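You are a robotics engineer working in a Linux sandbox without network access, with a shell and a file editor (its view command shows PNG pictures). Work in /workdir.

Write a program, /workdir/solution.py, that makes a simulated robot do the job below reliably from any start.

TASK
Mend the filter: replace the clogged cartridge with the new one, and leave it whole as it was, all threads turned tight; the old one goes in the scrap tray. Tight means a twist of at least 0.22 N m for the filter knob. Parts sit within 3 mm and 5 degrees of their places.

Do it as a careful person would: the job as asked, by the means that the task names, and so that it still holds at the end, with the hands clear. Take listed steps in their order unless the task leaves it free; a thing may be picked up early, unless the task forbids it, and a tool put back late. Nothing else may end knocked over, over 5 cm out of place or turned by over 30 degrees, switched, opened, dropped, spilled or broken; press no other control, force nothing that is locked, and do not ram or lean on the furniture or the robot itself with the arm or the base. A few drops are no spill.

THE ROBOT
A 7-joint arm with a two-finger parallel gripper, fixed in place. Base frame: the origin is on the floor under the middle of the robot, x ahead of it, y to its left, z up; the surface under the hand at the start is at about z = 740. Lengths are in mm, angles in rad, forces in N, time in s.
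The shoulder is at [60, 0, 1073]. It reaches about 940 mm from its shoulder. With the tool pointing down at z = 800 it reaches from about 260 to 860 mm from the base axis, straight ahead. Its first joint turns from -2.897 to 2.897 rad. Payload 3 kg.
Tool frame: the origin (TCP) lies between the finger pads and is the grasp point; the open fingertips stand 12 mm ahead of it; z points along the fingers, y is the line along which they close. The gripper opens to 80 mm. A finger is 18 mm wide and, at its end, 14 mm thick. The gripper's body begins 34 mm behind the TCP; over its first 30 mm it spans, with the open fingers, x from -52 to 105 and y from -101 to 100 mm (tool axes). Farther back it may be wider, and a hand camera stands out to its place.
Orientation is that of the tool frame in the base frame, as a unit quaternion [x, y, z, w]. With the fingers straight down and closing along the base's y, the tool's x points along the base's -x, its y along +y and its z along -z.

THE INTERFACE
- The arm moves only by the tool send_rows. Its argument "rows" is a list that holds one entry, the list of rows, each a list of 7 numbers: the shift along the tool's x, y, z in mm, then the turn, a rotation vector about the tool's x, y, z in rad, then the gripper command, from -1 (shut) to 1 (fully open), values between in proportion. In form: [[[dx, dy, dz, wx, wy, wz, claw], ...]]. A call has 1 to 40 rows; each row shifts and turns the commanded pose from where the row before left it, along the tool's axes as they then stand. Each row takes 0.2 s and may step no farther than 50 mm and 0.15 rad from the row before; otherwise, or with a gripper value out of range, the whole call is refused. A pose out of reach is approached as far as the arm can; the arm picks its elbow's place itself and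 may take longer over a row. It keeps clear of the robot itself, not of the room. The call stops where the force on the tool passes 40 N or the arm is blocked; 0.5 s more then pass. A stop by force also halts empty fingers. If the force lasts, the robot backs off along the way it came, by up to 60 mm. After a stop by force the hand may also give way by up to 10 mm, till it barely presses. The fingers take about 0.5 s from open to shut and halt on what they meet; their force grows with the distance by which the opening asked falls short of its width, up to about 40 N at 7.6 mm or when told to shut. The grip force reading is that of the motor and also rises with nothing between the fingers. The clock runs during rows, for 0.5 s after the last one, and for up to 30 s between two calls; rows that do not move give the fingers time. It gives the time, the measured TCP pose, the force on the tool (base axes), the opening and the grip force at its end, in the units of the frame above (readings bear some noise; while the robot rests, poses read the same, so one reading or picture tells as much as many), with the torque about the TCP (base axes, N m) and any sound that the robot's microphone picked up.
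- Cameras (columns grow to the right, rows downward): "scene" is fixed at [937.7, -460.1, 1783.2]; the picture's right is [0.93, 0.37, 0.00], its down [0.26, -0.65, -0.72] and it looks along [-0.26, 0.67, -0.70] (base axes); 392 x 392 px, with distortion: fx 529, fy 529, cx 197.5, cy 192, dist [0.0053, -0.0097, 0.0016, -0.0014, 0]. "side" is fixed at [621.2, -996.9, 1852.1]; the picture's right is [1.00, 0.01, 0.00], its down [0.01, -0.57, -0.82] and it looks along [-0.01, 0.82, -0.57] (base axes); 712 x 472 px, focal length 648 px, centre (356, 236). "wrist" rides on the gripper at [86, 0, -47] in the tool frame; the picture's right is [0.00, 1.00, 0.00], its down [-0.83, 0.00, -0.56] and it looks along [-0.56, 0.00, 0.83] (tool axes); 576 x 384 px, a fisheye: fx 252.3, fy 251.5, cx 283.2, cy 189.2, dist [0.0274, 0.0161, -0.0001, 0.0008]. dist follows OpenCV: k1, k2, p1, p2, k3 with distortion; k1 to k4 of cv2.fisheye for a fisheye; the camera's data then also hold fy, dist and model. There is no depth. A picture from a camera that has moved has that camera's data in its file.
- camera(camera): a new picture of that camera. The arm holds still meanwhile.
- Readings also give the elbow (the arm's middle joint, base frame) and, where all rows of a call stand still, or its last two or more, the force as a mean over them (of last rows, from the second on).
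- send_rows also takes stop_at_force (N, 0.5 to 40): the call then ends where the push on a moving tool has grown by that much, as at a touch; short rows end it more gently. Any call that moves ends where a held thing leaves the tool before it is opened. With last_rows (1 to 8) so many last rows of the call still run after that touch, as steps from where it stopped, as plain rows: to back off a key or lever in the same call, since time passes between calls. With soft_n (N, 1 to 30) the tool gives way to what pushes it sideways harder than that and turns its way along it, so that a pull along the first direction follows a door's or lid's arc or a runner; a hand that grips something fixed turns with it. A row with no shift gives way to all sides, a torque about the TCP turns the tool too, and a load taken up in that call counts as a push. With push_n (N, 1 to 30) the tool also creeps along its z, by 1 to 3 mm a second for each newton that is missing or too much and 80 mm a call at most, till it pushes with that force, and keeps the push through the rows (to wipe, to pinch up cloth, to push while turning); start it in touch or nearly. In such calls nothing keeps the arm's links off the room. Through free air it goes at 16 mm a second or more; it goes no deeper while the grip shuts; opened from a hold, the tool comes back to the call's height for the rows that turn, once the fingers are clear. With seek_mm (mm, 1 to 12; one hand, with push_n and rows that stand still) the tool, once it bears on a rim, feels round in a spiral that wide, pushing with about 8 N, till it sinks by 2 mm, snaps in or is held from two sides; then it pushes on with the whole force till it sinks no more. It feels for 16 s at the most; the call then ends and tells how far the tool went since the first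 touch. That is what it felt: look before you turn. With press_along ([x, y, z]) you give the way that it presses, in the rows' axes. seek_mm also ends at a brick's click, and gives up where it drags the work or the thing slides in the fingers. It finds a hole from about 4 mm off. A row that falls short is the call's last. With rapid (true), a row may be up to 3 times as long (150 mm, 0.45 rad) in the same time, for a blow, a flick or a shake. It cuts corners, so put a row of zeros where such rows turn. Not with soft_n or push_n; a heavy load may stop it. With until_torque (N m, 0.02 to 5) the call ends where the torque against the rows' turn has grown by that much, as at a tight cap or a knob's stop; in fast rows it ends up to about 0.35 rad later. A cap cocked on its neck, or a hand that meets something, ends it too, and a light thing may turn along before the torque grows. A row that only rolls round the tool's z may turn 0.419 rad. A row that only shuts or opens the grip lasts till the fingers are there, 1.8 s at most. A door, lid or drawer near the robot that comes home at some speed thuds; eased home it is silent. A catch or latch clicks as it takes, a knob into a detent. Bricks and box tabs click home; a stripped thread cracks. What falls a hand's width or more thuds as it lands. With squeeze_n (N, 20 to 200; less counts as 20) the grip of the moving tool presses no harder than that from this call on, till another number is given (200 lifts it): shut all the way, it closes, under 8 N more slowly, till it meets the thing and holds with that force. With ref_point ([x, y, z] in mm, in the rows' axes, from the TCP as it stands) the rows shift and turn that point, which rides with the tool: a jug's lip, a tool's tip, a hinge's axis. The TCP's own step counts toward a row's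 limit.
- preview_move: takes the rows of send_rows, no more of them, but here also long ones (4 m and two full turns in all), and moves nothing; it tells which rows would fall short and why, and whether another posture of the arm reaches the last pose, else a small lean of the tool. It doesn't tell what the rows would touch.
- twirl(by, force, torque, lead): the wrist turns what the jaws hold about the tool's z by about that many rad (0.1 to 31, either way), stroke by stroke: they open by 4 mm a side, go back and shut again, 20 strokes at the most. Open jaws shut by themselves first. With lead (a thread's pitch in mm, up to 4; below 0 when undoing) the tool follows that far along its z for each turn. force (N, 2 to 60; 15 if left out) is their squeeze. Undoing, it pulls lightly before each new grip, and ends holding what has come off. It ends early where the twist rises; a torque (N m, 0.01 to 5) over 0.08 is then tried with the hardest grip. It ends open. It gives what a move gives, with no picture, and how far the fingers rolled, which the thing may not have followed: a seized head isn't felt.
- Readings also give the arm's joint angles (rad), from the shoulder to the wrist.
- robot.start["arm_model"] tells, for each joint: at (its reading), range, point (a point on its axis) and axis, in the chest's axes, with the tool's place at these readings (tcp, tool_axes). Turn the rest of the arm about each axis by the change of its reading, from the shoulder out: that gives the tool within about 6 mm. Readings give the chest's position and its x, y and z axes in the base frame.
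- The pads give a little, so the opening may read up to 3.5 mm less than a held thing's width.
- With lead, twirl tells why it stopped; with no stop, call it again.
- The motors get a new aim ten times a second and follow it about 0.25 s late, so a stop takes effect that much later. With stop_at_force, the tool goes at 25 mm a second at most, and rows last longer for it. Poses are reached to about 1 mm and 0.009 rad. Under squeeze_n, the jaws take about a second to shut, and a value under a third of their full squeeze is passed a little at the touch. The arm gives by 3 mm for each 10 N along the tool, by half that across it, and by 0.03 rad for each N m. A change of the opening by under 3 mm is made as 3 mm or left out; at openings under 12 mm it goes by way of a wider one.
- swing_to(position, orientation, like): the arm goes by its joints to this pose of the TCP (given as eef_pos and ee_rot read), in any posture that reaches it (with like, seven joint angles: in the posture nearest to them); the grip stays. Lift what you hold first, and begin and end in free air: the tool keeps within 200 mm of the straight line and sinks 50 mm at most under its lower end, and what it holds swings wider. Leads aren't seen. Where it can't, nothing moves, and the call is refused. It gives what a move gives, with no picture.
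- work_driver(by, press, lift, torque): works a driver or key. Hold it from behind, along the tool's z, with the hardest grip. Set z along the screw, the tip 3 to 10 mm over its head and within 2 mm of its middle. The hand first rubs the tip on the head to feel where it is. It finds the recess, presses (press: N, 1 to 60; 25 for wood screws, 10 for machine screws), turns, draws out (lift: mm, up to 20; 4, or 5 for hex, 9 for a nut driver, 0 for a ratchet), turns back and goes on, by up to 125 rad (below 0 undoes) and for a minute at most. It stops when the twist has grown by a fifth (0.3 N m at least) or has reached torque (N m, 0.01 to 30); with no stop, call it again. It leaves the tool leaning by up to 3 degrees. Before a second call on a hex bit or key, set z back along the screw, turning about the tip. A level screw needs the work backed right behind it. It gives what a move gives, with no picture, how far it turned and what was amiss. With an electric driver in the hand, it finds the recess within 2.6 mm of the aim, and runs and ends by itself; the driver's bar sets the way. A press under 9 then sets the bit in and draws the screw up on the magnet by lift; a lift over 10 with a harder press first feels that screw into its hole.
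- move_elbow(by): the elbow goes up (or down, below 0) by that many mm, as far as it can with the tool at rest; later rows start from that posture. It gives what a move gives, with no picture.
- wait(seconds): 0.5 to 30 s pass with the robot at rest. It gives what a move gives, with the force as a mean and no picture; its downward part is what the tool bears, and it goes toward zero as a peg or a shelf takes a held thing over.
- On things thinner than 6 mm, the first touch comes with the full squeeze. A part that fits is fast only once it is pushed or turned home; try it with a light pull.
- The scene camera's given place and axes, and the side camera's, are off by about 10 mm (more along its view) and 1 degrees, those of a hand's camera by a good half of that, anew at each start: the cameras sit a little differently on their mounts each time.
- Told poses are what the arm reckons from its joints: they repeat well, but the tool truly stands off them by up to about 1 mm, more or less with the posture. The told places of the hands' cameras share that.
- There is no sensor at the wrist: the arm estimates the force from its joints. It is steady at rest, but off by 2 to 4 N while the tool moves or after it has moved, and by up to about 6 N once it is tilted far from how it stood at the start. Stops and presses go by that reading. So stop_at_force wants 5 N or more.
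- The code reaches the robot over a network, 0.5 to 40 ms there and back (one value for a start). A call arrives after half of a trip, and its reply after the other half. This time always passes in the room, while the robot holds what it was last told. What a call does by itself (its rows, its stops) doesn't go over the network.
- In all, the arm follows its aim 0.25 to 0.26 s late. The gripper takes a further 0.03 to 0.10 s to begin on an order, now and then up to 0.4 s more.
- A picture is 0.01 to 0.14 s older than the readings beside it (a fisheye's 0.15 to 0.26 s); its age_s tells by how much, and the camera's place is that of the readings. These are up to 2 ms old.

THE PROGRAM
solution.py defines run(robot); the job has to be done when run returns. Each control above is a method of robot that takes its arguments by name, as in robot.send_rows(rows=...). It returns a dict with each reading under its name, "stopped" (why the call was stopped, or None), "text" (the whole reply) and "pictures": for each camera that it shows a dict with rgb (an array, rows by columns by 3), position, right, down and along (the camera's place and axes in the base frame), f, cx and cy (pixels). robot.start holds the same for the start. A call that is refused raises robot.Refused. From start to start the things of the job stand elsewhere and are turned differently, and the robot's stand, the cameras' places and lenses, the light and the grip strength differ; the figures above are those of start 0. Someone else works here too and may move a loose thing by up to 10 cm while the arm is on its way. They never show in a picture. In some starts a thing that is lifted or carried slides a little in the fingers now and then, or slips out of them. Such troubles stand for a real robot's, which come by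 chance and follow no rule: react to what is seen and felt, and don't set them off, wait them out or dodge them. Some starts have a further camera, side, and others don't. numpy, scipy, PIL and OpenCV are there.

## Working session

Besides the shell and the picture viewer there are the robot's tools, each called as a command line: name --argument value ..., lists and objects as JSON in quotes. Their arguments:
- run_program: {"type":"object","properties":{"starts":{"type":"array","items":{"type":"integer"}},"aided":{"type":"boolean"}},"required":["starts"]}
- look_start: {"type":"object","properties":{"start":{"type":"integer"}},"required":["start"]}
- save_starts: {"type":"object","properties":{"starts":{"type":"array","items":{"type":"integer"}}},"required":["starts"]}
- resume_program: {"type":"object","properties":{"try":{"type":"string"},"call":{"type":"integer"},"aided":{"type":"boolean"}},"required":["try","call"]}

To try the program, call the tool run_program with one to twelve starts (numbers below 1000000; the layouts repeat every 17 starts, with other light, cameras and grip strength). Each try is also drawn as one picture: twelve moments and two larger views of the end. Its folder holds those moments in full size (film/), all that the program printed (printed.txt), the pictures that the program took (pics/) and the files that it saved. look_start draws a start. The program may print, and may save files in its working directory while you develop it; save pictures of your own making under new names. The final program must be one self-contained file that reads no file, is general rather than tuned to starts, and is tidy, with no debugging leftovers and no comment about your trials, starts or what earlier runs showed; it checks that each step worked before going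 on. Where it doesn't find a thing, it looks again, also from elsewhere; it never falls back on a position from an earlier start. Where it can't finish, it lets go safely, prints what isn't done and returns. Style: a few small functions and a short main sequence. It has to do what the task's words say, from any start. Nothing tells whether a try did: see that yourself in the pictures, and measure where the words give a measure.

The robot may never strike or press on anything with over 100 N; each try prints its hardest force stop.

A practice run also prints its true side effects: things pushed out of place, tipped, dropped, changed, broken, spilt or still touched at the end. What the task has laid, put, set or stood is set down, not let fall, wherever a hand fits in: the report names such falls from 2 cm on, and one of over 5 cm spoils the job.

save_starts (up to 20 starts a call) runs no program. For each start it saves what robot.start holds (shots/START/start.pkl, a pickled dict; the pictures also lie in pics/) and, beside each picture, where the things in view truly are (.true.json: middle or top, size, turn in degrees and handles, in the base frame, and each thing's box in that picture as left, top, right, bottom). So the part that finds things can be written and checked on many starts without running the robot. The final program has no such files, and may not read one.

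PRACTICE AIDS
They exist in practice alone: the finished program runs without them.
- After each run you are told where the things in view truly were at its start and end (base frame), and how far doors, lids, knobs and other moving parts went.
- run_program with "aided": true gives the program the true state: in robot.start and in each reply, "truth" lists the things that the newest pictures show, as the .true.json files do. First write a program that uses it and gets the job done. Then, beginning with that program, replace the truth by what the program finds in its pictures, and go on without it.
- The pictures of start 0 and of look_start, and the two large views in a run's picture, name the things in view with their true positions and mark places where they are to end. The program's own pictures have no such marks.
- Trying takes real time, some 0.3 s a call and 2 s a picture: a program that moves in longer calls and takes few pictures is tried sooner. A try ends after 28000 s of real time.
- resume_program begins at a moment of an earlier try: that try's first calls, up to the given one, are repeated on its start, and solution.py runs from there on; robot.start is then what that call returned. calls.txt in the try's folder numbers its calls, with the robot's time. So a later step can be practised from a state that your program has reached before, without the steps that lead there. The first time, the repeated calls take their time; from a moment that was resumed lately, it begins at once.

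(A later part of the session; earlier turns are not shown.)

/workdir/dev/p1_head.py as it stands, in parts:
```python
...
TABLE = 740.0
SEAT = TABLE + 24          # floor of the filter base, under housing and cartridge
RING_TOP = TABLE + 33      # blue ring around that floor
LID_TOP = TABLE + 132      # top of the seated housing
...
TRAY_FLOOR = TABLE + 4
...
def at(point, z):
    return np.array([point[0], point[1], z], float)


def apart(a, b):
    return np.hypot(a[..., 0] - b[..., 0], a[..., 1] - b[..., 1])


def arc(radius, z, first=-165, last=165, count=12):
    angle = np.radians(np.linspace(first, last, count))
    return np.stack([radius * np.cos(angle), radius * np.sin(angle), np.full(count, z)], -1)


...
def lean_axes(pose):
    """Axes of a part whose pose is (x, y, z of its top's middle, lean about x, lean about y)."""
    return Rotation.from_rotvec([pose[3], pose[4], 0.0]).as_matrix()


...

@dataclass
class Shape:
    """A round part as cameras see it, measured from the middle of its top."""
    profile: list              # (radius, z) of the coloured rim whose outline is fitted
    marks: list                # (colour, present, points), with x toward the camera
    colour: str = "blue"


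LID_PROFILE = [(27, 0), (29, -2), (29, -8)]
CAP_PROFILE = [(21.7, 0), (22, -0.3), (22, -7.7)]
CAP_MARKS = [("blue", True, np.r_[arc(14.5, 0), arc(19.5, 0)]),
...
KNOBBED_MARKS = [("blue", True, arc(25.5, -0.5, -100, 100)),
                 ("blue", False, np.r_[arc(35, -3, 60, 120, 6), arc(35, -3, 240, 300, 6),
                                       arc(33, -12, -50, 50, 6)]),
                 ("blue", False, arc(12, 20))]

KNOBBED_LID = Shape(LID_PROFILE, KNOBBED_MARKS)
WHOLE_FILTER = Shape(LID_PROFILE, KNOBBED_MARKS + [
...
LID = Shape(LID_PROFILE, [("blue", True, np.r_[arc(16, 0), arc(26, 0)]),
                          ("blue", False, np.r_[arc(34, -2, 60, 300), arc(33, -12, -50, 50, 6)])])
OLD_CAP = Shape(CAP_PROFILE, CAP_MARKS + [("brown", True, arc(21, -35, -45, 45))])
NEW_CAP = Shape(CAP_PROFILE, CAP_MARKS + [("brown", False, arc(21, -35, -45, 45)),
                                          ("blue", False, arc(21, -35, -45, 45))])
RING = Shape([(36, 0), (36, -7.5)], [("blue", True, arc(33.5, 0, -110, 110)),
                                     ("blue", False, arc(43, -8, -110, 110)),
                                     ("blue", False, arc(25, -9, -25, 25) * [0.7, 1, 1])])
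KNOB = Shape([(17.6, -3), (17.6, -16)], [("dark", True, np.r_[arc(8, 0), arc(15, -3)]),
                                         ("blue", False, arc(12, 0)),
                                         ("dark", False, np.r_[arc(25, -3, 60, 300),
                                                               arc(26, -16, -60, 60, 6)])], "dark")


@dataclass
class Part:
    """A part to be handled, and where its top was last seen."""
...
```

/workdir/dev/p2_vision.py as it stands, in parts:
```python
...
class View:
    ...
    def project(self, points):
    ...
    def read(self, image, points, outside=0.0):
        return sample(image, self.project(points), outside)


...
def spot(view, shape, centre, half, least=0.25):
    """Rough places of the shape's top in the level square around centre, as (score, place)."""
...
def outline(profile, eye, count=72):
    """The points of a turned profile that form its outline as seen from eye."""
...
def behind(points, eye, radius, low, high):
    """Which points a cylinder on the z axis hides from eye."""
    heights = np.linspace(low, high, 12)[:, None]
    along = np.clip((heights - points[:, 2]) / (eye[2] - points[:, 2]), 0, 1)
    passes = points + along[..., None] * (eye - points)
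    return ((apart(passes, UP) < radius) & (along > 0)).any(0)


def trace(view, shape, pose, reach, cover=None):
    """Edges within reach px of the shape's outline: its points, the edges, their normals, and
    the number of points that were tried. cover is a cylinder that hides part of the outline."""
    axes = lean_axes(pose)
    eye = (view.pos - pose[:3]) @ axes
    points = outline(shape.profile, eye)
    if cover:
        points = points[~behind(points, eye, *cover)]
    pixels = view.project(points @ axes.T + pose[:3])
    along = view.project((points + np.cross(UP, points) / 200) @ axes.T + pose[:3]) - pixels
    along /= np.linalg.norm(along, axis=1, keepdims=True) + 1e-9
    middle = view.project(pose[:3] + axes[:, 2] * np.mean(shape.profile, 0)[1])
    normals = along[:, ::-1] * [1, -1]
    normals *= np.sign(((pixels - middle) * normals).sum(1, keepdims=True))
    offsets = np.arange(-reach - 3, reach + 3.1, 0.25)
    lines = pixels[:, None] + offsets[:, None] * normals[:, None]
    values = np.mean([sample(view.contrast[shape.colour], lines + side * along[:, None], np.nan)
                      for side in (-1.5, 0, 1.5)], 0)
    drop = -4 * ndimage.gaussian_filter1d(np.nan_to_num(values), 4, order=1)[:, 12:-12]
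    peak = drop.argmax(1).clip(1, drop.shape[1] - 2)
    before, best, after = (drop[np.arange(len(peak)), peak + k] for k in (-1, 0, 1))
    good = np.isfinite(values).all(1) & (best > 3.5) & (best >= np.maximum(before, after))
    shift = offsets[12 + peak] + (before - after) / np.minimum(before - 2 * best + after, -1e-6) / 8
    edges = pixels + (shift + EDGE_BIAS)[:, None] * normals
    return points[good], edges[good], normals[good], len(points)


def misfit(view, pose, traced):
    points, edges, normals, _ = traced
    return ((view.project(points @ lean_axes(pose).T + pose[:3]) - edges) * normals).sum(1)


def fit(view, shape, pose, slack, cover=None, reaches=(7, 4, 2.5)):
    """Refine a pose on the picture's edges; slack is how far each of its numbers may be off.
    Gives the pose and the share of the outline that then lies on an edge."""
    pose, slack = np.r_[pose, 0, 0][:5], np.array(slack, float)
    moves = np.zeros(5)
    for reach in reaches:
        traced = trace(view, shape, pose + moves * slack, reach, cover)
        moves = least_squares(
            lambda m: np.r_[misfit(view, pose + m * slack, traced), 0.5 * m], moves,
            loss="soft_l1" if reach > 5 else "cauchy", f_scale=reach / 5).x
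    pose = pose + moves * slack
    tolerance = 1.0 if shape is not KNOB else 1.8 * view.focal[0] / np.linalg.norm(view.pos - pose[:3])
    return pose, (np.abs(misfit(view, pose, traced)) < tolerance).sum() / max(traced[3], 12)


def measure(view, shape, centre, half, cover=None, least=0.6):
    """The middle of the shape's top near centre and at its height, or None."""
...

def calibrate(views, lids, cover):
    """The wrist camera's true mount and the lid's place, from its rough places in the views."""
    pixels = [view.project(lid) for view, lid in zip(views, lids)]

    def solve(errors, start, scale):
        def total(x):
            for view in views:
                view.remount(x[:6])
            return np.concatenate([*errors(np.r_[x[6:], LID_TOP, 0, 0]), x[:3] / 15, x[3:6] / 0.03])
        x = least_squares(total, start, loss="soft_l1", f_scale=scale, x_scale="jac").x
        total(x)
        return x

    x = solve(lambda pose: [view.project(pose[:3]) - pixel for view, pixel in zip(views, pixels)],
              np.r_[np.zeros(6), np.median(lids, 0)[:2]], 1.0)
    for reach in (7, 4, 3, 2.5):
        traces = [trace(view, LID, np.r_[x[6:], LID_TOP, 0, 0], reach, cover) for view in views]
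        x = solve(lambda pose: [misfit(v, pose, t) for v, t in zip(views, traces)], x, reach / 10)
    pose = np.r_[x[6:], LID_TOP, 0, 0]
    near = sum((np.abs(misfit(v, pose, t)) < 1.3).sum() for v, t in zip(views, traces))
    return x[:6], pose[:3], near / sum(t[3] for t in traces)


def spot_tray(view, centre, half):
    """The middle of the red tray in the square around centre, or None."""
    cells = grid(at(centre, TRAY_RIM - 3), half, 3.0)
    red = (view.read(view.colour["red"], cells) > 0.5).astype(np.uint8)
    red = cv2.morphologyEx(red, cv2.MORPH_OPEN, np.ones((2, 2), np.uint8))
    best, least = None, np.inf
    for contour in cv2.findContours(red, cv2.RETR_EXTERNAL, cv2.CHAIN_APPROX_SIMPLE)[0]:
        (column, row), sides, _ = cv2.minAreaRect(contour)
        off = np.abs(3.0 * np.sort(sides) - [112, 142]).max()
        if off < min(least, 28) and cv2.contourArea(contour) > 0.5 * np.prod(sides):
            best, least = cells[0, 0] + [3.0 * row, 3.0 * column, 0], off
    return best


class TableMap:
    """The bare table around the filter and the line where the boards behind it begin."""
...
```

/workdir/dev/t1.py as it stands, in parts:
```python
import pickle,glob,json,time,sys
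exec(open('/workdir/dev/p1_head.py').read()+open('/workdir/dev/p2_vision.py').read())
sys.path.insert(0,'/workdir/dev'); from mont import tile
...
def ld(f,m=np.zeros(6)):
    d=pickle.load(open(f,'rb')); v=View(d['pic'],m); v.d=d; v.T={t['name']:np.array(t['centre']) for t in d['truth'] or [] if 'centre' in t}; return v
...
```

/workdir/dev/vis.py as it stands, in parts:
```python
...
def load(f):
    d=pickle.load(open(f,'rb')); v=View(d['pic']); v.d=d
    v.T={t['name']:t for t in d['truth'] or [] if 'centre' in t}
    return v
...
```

View /workdir/dev/v.png

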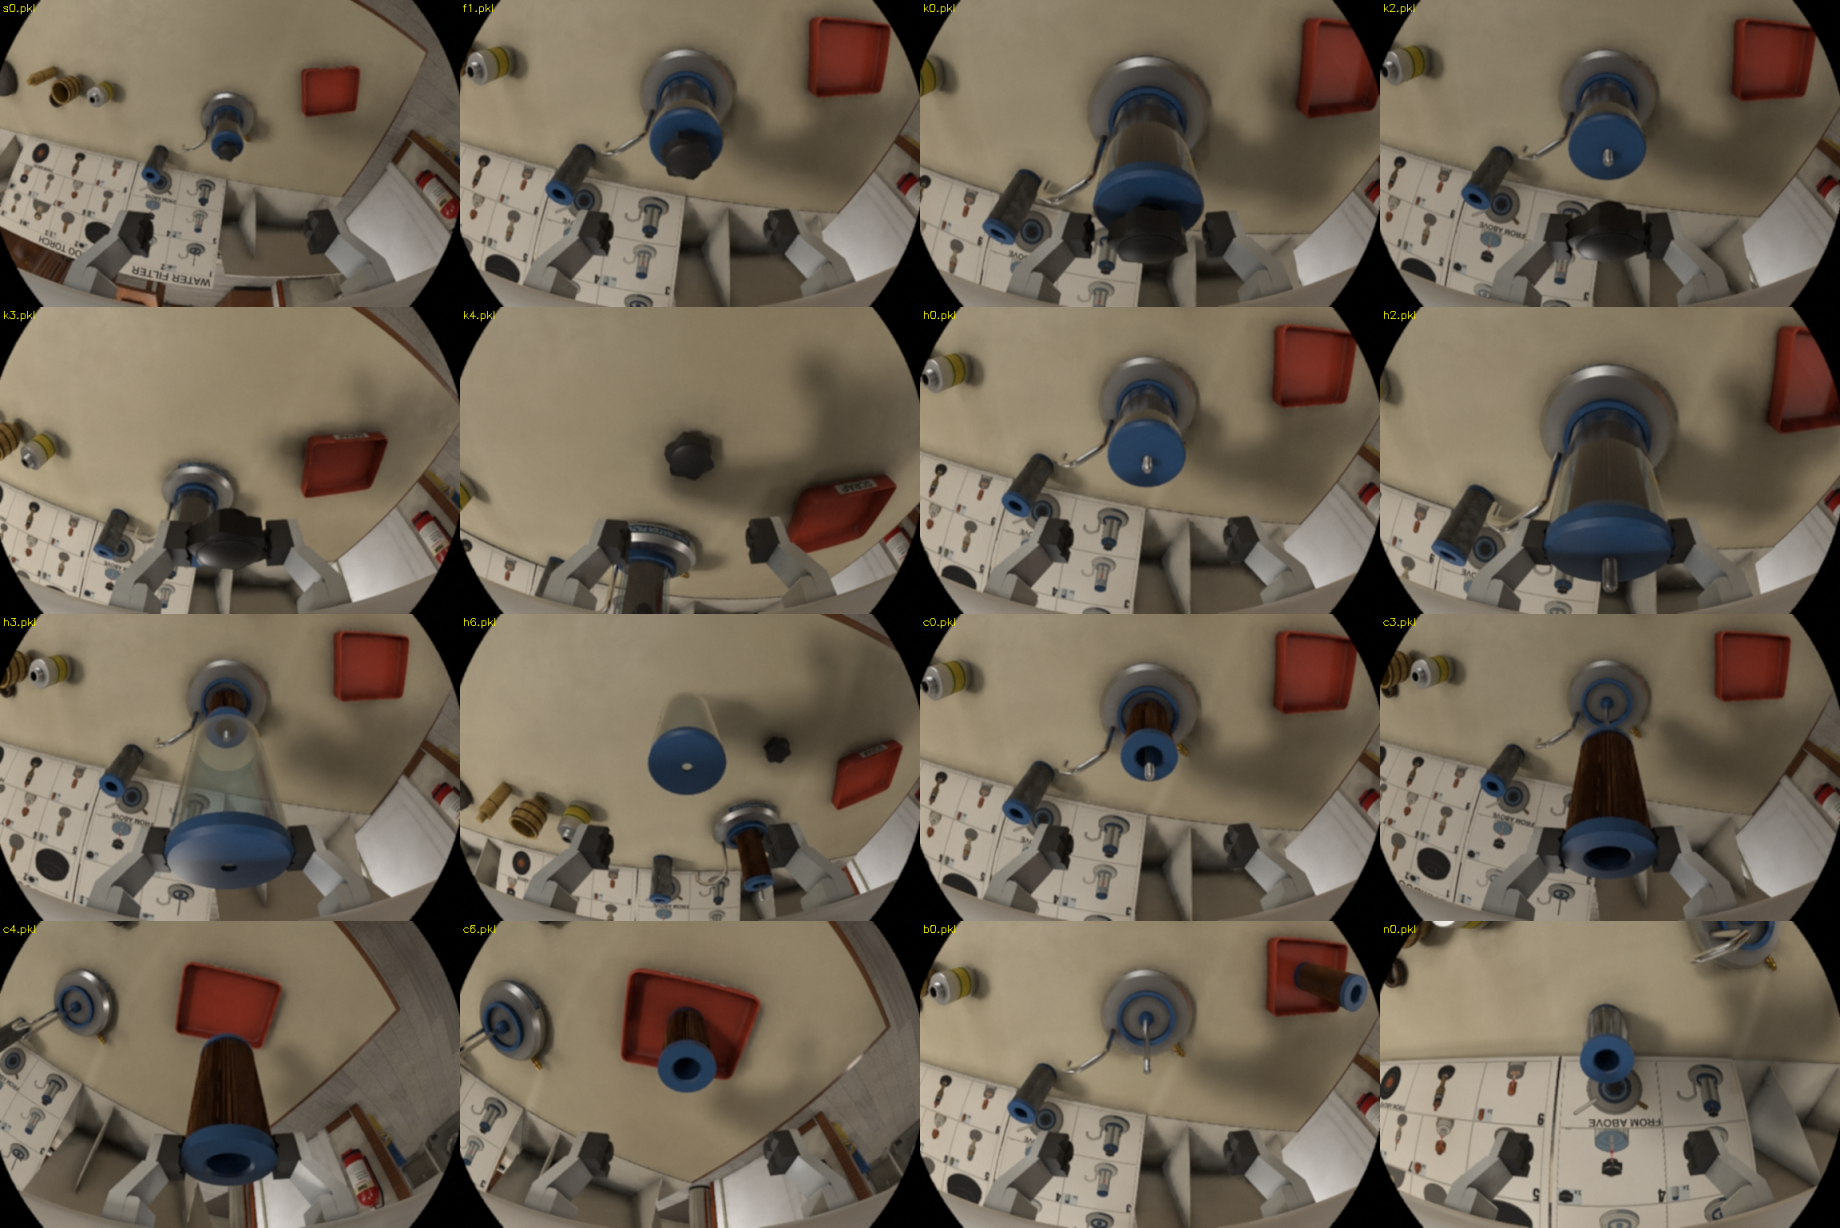

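```bash
cd /workdir; cat > dev/t2.py <<'EOF'
exec(open('/workdir/dev/t1.py').read().split("if __name__")[0])
KC=(21,0,24)
MM={}
for s in (1,2,4,7,8,11):
    R=f'/workdir/runs/009_start{s}/'
    t=time.time()
    vs=[ld(R+f'f{i}.pkl') for i in (0,2,3,4,5,6,7,8)]
    F=at(vs[0].T['filter knob'],LID_TOP)
    lids=[spot(v,KNOBBED_LID,F,40)[0] for v in vs]
    print(s,'scores',[round(l[0],2) for l in lids])
    m,lid,share=calibrate(vs,[l[1] for l in lids],KC)
    MM[s]=m
    print('  mount',m[:3],np.degrees(m[3:]),'lid err',lid-F,'share %.2f'%share,'%.1fs'%(time.time()-t))
    def test(f,shape,name,z,cover=None):
        v=ld(R+f+'.pkl',m); t=time.time()
        T=at(v.T[name] if name in v.T else F,z)
        sp=spot(v,shape,T+[7,9,0],130)
        o=[]
        for sc,r in sp:
            pose,sh=fit(v,shape,r,(5,5,1,0,0),cover)
            o.append('%.2f/%.2f/%.0f'%(sc,sh,apart(pose,T)))
        x=measure(v,shape,T+[7,9,0],130,cover)
        print('  ',f,name,o,None if x is None else (x-T)[:2],'%.1fs'%(time.time()-t))
    test('f1',KNOBBED_LID,'filter knob',LID_TOP,KC)
    test('k2',LID,'clear filter housing',LID_TOP)
    test('k4',KNOB,'filter knob',TABLE+22)
    test('h6',KNOB,'filter knob',TABLE+22)
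    test('h0',LID,'clear filter housing',LID_TOP)
    test('h6',LID,'clear filter housing',TABLE+108)
    test('c0',OLD_CAP,'clogged cartridge',SEAT+98)
    test('c6',OLD_CAP,'clogged cartridge',TRAY_FLOOR+98)
    test('b0',RING,'x',RING_TOP)
    test('b1',RING,'x',RING_TOP)
    test('c3',RING,'x',RING_TOP)
    test('n0',NEW_CAP,'cartridge',TABLE+98)
    test('b0',NEW_CAP,'cartridge',TABLE+98)
    test('s0',NEW_CAP,'cartridge',TABLE+98)
pickle.dump(MM,open('/workdir/dev/MM.pkl','wb'))
EOF
python dev/t2.py
```

```text
1 scores [np.float64(1.0), np.float64(1.0), np.float64(0.99), np.float64(1.0), np.float64(1.0), np.float64(1.0), np.float64(1.0), np.float64(1.0)]
  mount [-0.7  2.8  0.5] [-0.3  0.   0.8] lid err [ 1.  -0.1  0. ] share 0.95 0.4s
   f1 filter knob ['1.00/0.94/1', '0.37/0.12/44', '0.31/0.13/41', '0.29/0.08/49'] [1.1 0. ] 0.2s
   k2 clear filter housing ['1.00/1.00/1', '0.44/0.19/29', '0.41/0.33/138', '0.34/0.07/32'] [0.7 0.2] 0.2s
   k4 filter knob ['0.91/0.78/0', '0.77/0.46/111', '0.70/0.17/117', '0.61/0.22/86'] [-0.2 -0. ] 0.2s
   h6 filter knob ['0.60/0.96/6', '0.54/0.19/87', '0.53/0.18/123', '0.52/0.12/18'] [0.4 1.7] 0.2s
   h0 clear filter housing ['1.00/1.00/0', '0.43/0.15/31', '0.39/0.22/140', '0.33/0.04/29'] [ 0.2 -0.3] 0.2s
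   h6 clear filter housing ['1.00/1.00/1', '0.40/0.32/135', '0.32/0.07/30', '0.31/0.03/22'] [0.3 0.4] 0.2s
   c0 clogged cartridge ['0.95/0.89/1'] [0.6 0. ] 0.1s
   c6 clogged cartridge ['1.00/0.92/0'] [0.6 1. ] 0.1s
   b0 x ['1.00/0.97/1', '0.31/0.10/28', '0.30/0.11/27', '0.26/0.18/66'] [0.7 0.6] 0.1s
   b1 x ['1.00/0.97/1', '0.32/0.11/28', '0.28/0.08/64', '0.27/0.10/27'] [1.2 0.5] 0.2s
   c3 x ['1.00/0.92/0', '0.37/0.33/51', '0.36/0.08/30', '0.33/0.10/29'] [0.7 0.6] 0.1s
   n0 cartridge ['1.00/0.88/1'] [1.7 1.2] 0.1s
   b0 cartridge ['0.96/0.90/1', '0.27/0.17/30'] [0.4 0.2] 0.1s
   s0 cartridge ['0.93/1.00/3', '0.27/0.61/25'] [1.5 1. ] 0.2s
2 scores [np.float64(0.87), np.float64(0.74), np.float64(0.75), np.float64(0.74), np.float64(0.72), np.float64(0.76), np.float64(0.77), np.float64(0.75)]
  mount [ -0.5  -1.1 -15.3] [ 0.   0.7 -0.2] lid err [-0.5  0.3  0. ] share 0.98 0.4s
   f1 filter knob ['1.00/1.00/1', '0.49/0.18/111', '0.48/0.22/117', '0.34/0.12/47'] [-0.6  0.2] 0.1s
   k2 clear filter housing ['1.00/1.00/1', '0.42/0.17/32', '0.37/0.17/94', '0.32/0.07/31'] [-0.7 -0. ] 0.1s
   k4 filter knob ['0.91/0.68/6', '0.74/0.46/126', '0.71/0.47/126', '0.55/0.17/108'] [-1.2  0.6] 0.2s
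   h6 filter knob ['0.66/0.17/179', '0.52/0.00/29', '0.46/0.00/149', '0.43/0.18/146'] None 0.1s
   h0 clear filter housing ['0.98/0.99/1', '0.42/0.22/32', '0.36/0.11/101', '0.32/0.07/32'] [-1.  0.] 0.2s
   h6 clear filter housing ['1.00/0.97/1', '0.44/0.33/162', '0.33/0.06/31', '0.32/0.07/30'] [-0.6 -0.9] 0.2s
   c0 clogged cartridge ['0.96/0.92/1'] [-0.7 -0.1] 0.1s
   c6 clogged cartridge ['1.00/1.00/2'] [0.1 0.4] 0.1s
   b0 x ['1.00/0.99/1', '0.31/0.12/65', '0.30/0.11/26', '0.30/0.10/26'] [-0.7  0.8] 0.1s
   b1 x ['1.00/0.97/1', '0.33/0.07/27', '0.33/0.14/65', '0.28/0.07/27'] [-0.1  0.7] 0.1s
   c3 x ['0.99/0.99/2', '0.32/0.42/56', '0.31/0.08/63', '0.30/0.12/27'] [-1.1  1.5] 0.1s
   n0 cartridge ['0.99/0.94/2', '0.29/0.07/155'] [-2.9  2.4] 0.1s
   b0 cartridge ['0.98/1.00/2', '0.25/0.39/6'] [-1.5  1.2] 0.1s
   s0 cartridge ['0.90/1.00/10', '0.46/0.93/191'] [-2.   1.4] 0.1s
4 scores [np.float64(1.0), np.float64(1.0), np.float64(1.0), np.float64(1.0), np.float64(1.0), np.float64(1.0), np.float64(1.0), np.float64(1.0)]
  mount [ 2.9 -1.1  6.8] [ 0.1  0.1 -0.5] lid err [-0.4 -1.4  0. ] share 0.98 0.4s
   f1 filter knob ['1.00/1.00/2', '0.49/0.18/123', '0.43/0.20/113', '0.38/0.18/49'] [-0.4 -1.6] 0.2s
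   k2 clear filter housing ['0.98/1.00/1', '0.43/0.33/40', '0.36/0.15/105', '0.36/0.12/102'] [-0.5 -1.5] 0.2s
   k4 filter knob ['1.00/0.71/1', '0.77/0.44/127', '0.76/0.46/140', '0.55/0.49/155'] [ 1.3 -0.8] 0.2s
   h6 filter knob ['0.67/0.88/2', '0.67/0.04/119', '0.56/0.00/156', '0.49/0.11/19'] [-1.3  0.5] 0.2s
   h0 clear filter housing ['0.99/1.00/2', '0.45/0.15/30', '0.41/0.14/100', '0.32/0.04/30'] [-0.2 -1.9] 0.2s
   h6 clear filter housing ['1.00/1.00/1', '0.40/0.08/125', '0.31/0.06/30', '0.30/0.06/31'] [ 0.2 -1.4] 0.2s
   c0 clogged cartridge ['0.97/0.88/1'] [ 0.1 -0.6] 0.1s
   c6 clogged cartridge ['0.99/1.00/1'] [ 0.2 -0.8] 0.1s
   b0 x ['1.00/0.97/2', '0.32/0.10/25', '0.30/0.22/80', '0.27/0.11/66'] [-1.  -1.6] 0.1s
   b1 x ['1.00/0.97/2', '0.33/0.12/27', '0.31/0.17/61', '0.31/0.12/26'] [-0.9 -1.4] 0.2s
   c3 x ['1.00/0.94/2', '0.42/0.43/48', '0.34/0.12/27', '0.33/0.15/25'] [-1.2 -1.3] 0.1s
   n0 cartridge ['0.99/0.93/2'] [-1.2 -2.1] 0.2s
   b0 cartridge ['0.97/0.86/3'] [-1.  -2.1] 0.2s
   s0 cartridge ['0.92/1.00/8'] [-2.9 -2.8] 0.1s
7 scores [np.float64(1.0), np.float64(1.0), np.float64(0.97), np.float64(1.0), np.float64(0.97), np.float64(0.97), np.float64(1.0), np.float64(1.0)]
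  mount [-9.   0.3 -2. ] [-0.3 -0.3 -0.5] lid err [-0.9  0.9  0. ] share 1.00 0.4s
   f1 filter knob ['1.00/1.00/1', '0.47/0.85/192', '0.39/0.20/129', '0.38/0.15/43'] [-0.8  0.9] 0.2s
   k2 clear filter housing ['0.98/1.00/1', '0.45/0.15/117', '0.42/0.21/30', '0.34/0.06/31'] [-0.3  0.4] 0.2s
   k4 filter knob ['0.98/0.74/0', '0.78/0.56/119', '0.77/0.61/123', '0.77/0.43/128'] [0.3 0.4] 0.2s
   h6 filter knob ['0.92/0.90/6', '0.76/0.62/108', '0.61/0.53/114', '0.53/0.38/33'] [0.2 0.7] 0.2s
   h0 clear filter housing ['0.97/1.00/1', '0.45/0.11/121', '0.41/0.24/28', '0.36/0.03/25'] [-0.8 -0.4] 0.2s
   h6 clear filter housing ['0.99/1.00/1', '0.38/0.25/104', '0.32/0.06/30', '0.31/0.03/32'] [-0.2  1. ] 0.2s
   c0 clogged cartridge ['0.97/0.97/1'] [-0.7  0.4] 0.1s
   c6 clogged cartridge ['1.00/1.00/0'] [0.2 0.7] 0.1s
   b0 x ['1.00/0.97/1', '0.30/0.14/26', '0.29/0.12/29', '0.26/0.10/64'] [-0.7  1. ] 0.1s
   b1 x ['1.00/0.94/2', '0.32/0.10/26', '0.30/0.18/62', '0.29/0.10/63'] [-1.1  1.1] 0.2s
   c3 x ['1.00/0.94/2', '0.36/0.18/29', '0.34/0.14/27', '0.32/0.40/49'] [-0.9  1. ] 0.1s
   n0 cartridge ['1.00/0.99/1', '0.37/0.97/106', '0.31/0.21/103'] [ 0.1 -0.5] 0.1s
   b0 cartridge ['1.00/1.00/1'] [0.4 0.1] 0.1s
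   s0 cartridge ['0.96/1.00/2', '0.49/0.92/161', '0.37/0.60/175', '0.29/0.28/157'] [-1.2  0.3] 0.1s
8 scores [np.float64(1.0), np.float64(1.0), np.float64(1.0), np.float64(1.0), np.float64(1.0), np.float64(1.0), np.float64(1.0), np.float64(1.0)]
  mount [-1.6  1.2  1.6] [ 0.2 -0.2  0.7] lid err [ 0.7 -0.3  0. ] share 0.95 0.3s
   f1 filter knob ['1.00/0.96/1', '0.50/0.77/208', '0.49/0.85/209', '0.40/0.10/49'] [ 0.7 -0.4] 0.2s
   k2 clear filter housing ['0.99/1.00/1', '0.46/0.17/106', '0.45/0.21/27', '0.34/0.03/25'] [ 0.8 -0.3] 0.2s
   k4 filter knob ['0.96/0.64/1', '0.78/0.47/131', '0.66/0.49/126', '0.58/0.38/137'] [2.5 0.1] 0.2s
   h6 filter knob ['0.65/0.08/133', '0.61/0.15/3', '0.52/0.18/2', '0.45/0.18/141'] None 0.2s
   h0 clear filter housing ['0.99/1.00/0', '0.46/0.17/105', '0.43/0.28/43', '0.33/0.07/30'] [-0.7 -0.3] 0.2s
   h6 clear filter housing ['1.00/0.96/2', '0.41/0.18/129', '0.32/0.03/25', '0.32/0.26/125'] [ 1.9 -1.3] 0.2s
   c0 clogged cartridge ['0.99/0.96/1'] [ 0.7 -0.4] 0.1s
   c6 clogged cartridge ['0.79/0.97/0', '0.40/0.35/2'] [15.1 -4. ] 0.2s
   b0 x ['0.99/0.72/1', '0.35/0.06/66', '0.33/0.11/57', '0.29/0.08/36'] [ 1.2 -0.9] 0.1s
   b1 x ['0.99/0.71/1', '0.31/0.06/58', '0.31/0.04/54', '0.28/0.06/74'] [0.8 0.1] 0.1s
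   c3 x ['1.00/0.65/0', '0.30/0.03/89', '0.30/0.04/96', '0.28/0.03/96'] [1.  0.5] 0.1s
   n0 cartridge ['1.00/0.99/1', '0.34/0.72/144'] [ 1.1 -0.5] 0.2s
   b0 cartridge ['0.99/1.00/1', '0.45/0.90/154', '0.26/0.35/2'] [ 1.3 -2. ] 0.2s
   s0 cartridge ['0.98/1.00/3', '0.49/0.93/179', '0.33/0.94/179', '0.26/0.14/164'] [ 1.3 -2.8] 0.1s
11 scores [np.float64(1.0), np.float64(1.0), np.float64(1.0), np.float64(1.0), np.float64(1.0), np.float64(1.0), np.float64(1.0), np.float64(1.0)]
  mount [-3.9  1.4  2.5] [ 1.2 -0.  -0.1] lid err [0.5 0.1 0. ] share 0.99 0.4s
   f1 filter knob ['1.00/0.98/0', '0.37/0.04/123', '0.37/0.15/45', '0.31/0.09/40'] [0.5 0.1] 0.1s
   k2 clear filter housing ['1.00/1.00/0', '0.42/0.19/26', '0.35/0.03/27', '0.31/0.07/28'] [0.  0.1] 0.2s
   k4 filter knob ['0.96/0.68/2', '0.78/0.49/123', '0.78/0.47/132', '0.72/0.57/86'] [ 1.3 -0.3] 0.2s
   h6 filter knob ['0.88/0.67/44', '0.72/0.62/66', '0.55/0.38/33', '0.54/0.50/119'] [-42.4  14.7] 0.2s
   h0 clear filter housing ['1.00/1.00/0', '0.41/0.14/34', '0.35/0.06/32', '0.32/0.06/32'] [-0.  -0.5] 0.2s
   h6 clear filter housing ['1.00/1.00/0', '0.39/0.21/102', '0.32/0.04/31', '0.30/0.03/23'] [ 0.1 -0.4] 0.1s
   c0 clogged cartridge ['0.95/0.96/0'] [0.3 0. ] 0.1s
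   c6 clogged cartridge ['1.00/0.99/1'] [0.8 0. ] 0.1s
   b0 x ['1.00/0.99/0', '0.31/0.10/27', '0.27/0.11/27', '0.26/0.18/63'] [-0.1 -0. ] 0.1s
   b1 x ['1.00/0.97/0', '0.33/0.17/63', '0.32/0.07/29', '0.27/0.11/66'] [0.1 0.3] 0.1s
   c3 x ['1.00/0.92/1', '0.38/0.42/48', '0.35/0.15/27', '0.33/0.07/27'] [-0.  -0.3] 0.1s
   n0 cartridge ['1.00/0.93/0', '0.46/0.99/99', '0.27/0.25/90'] [-0.1  0.1] 0.2s
   b0 cartridge ['0.81/1.00/0'] [ 0.4 -0.9] 0.1s
   s0 cartridge ['0.96/1.00/3', '0.37/0.60/150'] [-0.4 -2. ] 0.1s
```

```bash
cd /workdir; python - <<'EOF'
p=open('dev/p1_head.py').read()
p=p.replace('''    colour: str = "blue"

''','''    colour: str = "blue"
    cover: tuple = None        # (radius, low, high) of a cylinder that hides some of the rim
    ripple: float = 0.0        # how far the rim strays from a circle

''')
p=p.replace('''KNOBBED_LID = Shape(LID_PROFILE, KNOBBED_MARKS)''','''RING_PROFILE = [(36, 0), (36, -7.5)]

KNOBBED_LID = Shape(LID_PROFILE, KNOBBED_MARKS, cover=(21, 0, 24))''')
p=p.replace('''("blue", False, arc(12, 20))]

RING_PROFILE''','''("blue", False, arc(12, 20))]
RING_PROFILE''')
p=p.replace('''RING = Shape([(36, 0), (36, -7.5)], [("blue", True, arc(33.5, 0, -110, 110)),
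                                     ("blue", False, arc(43, -8, -110, 110)),
                                     ("blue", False, arc(25, -9, -25, 25) * [0.7, 1, 1])])''','''BARE_RING = Shape(RING_PROFILE, [("blue", True, arc(33.5, 0, -110, 110)),
                                 ("blue", False, arc(43, -8, -110, 110)),
                                 ("blue", False, arc(18, -9, -35, 35))])
FILLED_RING = Shape(RING_PROFILE, [("blue", True, arc(33.5, 0, -80, 80)),
                                   ("blue", False, arc(43, -8, -90, 90)),
                                   ("blue", False, arc(22, 14, -45, 45))], cover=(24, 0, 92))''')
i=p.index('KNOB = Shape([(17.6'); j=p.index('@dataclass\nclass Part')
p=p[:i]+'''KNOB = Shape([(17.6, -3), (17.6, -16)],
             [("dark", True, np.r_[arc(8, 0), arc(15, -3)]),
              ("blue", False, arc(12, 0)),
              ("dark", False, np.r_[arc(25, -3, 60, 300), arc(26, -16, -60, 60, 6)])],
             colour="dark", ripple=1.8)


'''+p[j:]
open('dev/p1_head.py','w').write(p)

v=open('dev/p2_vision.py').read()
i=v.index('def trace('); j=v.index('def spot_tray')
new='''def trace(view, shape, pose, reach):
    """Edges within reach px of the shape's outline: its points, the edges, their normals, and
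    the number of points that were tried."""
    axes = lean_axes(pose)
    eye = (view.pos - pose[:3]) @ axes
    points = outline(shape.profile, eye)
    if shape.cover:
        points = points[~behind(points, eye, *shape.cover)]
'''+v[v.index('    pixels = view.project(points @ axes.T + pose[:3])'):v.index('def fit(')]+'''def fit(view, shape, pose, slack):
    """Refine a pose on the picture's edges; slack is how far each of its numbers may be off.
    Gives the pose and the share of the outline that then lies on an edge."""
    pose, slack = np.r_[pose, 0, 0][:5], np.array(slack, float)
    ripple = shape.ripple * view.focal[0] / np.linalg.norm(view.pos - pose[:3])
    moves = np.zeros(5)
    for reach in (7, 4, 2.5):
        traced = trace(view, shape, pose + moves * slack, reach + ripple)
        moves = least_squares(
            lambda m: np.r_[misfit(view, pose + m * slack, traced), 0.5 * m], moves,
            loss="soft_l1" if reach > 5 else "cauchy", f_scale=reach / 5 + 2 * ripple).x
    pose = pose + moves * slack
    return pose, (np.abs(misfit(view, pose, traced)) < 1 + ripple).sum() / max(traced[3], 12)


def measure(view, shape, centre, half):
    """The middle of the shape's top near centre and at its height, or None."""
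    for _, rough in spot(view, shape, centre, half, least=0.55):
        pose, share = fit(view, shape, rough, (5, 5, 1, 0, 0))
        if share >= 0.55 and abs(pose[2] - centre[2]) < 0.06 * (view.pos[2] - centre[2]):
            return fit(view, shape, at(pose, centre[2]), (5, 5, 0, 0, 0))[0][:3]
    return None


'''+v[v.index('def calibrate('):j].replace('def calibrate(views, lids, cover)','def calibrate(views, lids)').replace('trace(view, LID, np.r_[x[6:], LID_TOP, 0, 0], reach, cover)','trace(view, KNOBBED_LID, np.r_[x[6:], LID_TOP, 0, 0], reach)')
v=v[:i]+new+v[j:]
open('dev/p2_vision.py','w').write(v)
EOF
cat > dev/t2.py <<'EOF'
exec(open('/workdir/dev/t1.py').read().split("if __name__")[0])
MM=pickle.load(open('/workdir/dev/MM.pkl','rb'))
ims=[]
for s in (1,2,4,7,8,11):
    R=f'/workdir/runs/009_start{s}/'; m=MM[s]
    v=ld(R+'f1.pkl',m); F=at(v.T['filter knob'],LID_TOP); e0=measure(v,KNOBBED_LID,F,30)-F
    print(s)
    def test(f,shape,name,z):
        v=ld(R+f+'.pkl',m); t=time.time()
        T=at(v.T[name] if name in v.T else F,z)
        sp=spot(v,shape,T+[7,9,0],130)
        o=[]
        for sc,r in sp[:3]:
            pose,sh=fit(v,shape,r,(5,5,1,0,0))
            o.append('%.2f/%.2f/%.0f/%.0f'%(sc,sh,apart(pose,T),pose[2]-z))
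        x=measure(v,shape,T+[7,9,0],130)
        print('  ',f,name,o,None if x is None else (x-T-e0)[:2])
    test('k4',KNOB,'filter knob',TABLE+22)
    test('c0',FILLED_RING,'clogged cartridge',RING_TOP)
    test('h3',FILLED_RING,'clogged cartridge',RING_TOP)
    v=ld(R+'s0.pkl',m); t=time.time(); tm=TableMap(v,F)
    yaw=[t for t in v.d['truth'] if t['name']=='clear filter housing'][0]['yaw']
    print('   behind',np.degrees(np.arctan2(tm.behind[1],tm.behind[0])).round(),'true',yaw+90,'wall',(tm.wall-F@tm.behind).round(),'%.1fs'%(time.time()-t))
    rgb=np.stack([v.read(v.rgb[...,k],tm.cells) for k in (2,1,0)],-1)
    a=rgb.copy(); a[...,1]=np.where(tm.room>0,np.clip(60+tm.room*1.5,0,255),a[...,1]); a[np.abs(tm.cells@tm.behind-tm.wall)<3]=(0,0,255)
    ims.append(cv2.resize(np.hstack([rgb,a]).astype(np.uint8),None,fx=2,fy=2))
cv2.imwrite('/workdir/dev/v.png',np.vstack([np.hstack(ims[i:i+2]) for i in (0,2,4)]))
EOF
python dev/t2.py
```

```text
1
   k4 filter knob ['0.91/0.99/1/-2', '0.77/0.64/121/9', '0.70/0.65/134/-2'] [-1.3  0. ]
   c0 clogged cartridge ['1.00/1.00/1/1', '0.38/0.17/97/0', '0.38/0.09/98/0'] [-0.3  0.5]
   h3 clogged cartridge ['1.00/1.00/1/3', '0.52/0.84/52/-25', '0.29/0.08/64/0'] [-0.1  0.3]
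   behind 43.0 true 45.0 wall 211.0 0.1s
2
   k4 filter knob ['0.91/0.89/3/2', '0.74/0.68/133/-3', '0.71/0.67/130/1'] [ 0.1 -0.5]
   c0 clogged cartridge ['1.00/1.00/1/-0', '0.38/0.15/98/0', '0.37/0.13/101/0'] [0.  0.3]
   h3 clogged cartridge ['0.97/1.00/2/1', '0.53/0.94/57/-33', '0.26/0.14/65/0'] [-0.2  1.1]
   behind -8.0 true 0.0 wall 255.0 0.0s
4
   k4 filter knob ['1.00/1.00/4/-4', '0.77/0.56/145/5', '0.76/0.60/144/2'] [1.8 0.8]
   c0 clogged cartridge ['1.00/1.00/1/1', '0.39/0.09/104/0', '0.38/0.13/109/0'] [-0.2  0.9]
   h3 clogged cartridge ['1.00/1.00/2/3', '0.64/0.92/49/-20', '0.29/0.10/59/0'] [0. 0.]
   behind 29.0 true 45.0 wall 294.0 0.1s
7
   k4 filter knob ['0.98/0.99/3/-4', '0.78/0.65/125/12', '0.77/0.64/119/24'] [ 1.2 -0.4]
   c0 clogged cartridge ['1.00/1.00/1/0', '0.40/0.10/104/0', '0.38/0.13/102/0'] [ 0.5 -0.1]
   h3 clogged cartridge ['1.00/1.00/1/1', '0.57/0.94/54/-26', '0.28/0.08/64/0'] [ 0.8 -0. ]
   behind 31.0 true 45.0 wall 281.0 0.0s
8
   k4 filter knob ['0.96/0.90/2/-0', '0.78/0.67/126/8', '0.66/0.64/126/8'] [ 1.1 -0.2]
   c0 clogged cartridge ['1.00/1.00/0/1', '0.39/0.15/99/-0', '0.37/0.15/107/0'] [-0.3  0.3]
   h3 clogged cartridge ['1.00/1.00/1/1', '0.60/0.98/51/-24', '0.30/0.08/63/0'] [-0.3 -0.1]
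   behind 41.0 true 45.0 wall 224.0 0.0s
11
   k4 filter knob ['0.96/0.96/1/-1', '0.78/0.72/121/15', '0.78/0.64/131/4'] [-0.1 -0.6]
   c0 clogged cartridge ['1.00/1.00/0/1', '0.39/0.12/104/0', '0.38/0.13/98/0'] [-0.6 -0.3]
   h3 clogged cartridge ['0.97/1.00/1/1', '0.65/1.00/50/-24', '0.26/0.14/65/-0'] [-0.9 -0.5]
   behind 42.0 true 45.0 wall 216.0 0.0s
```

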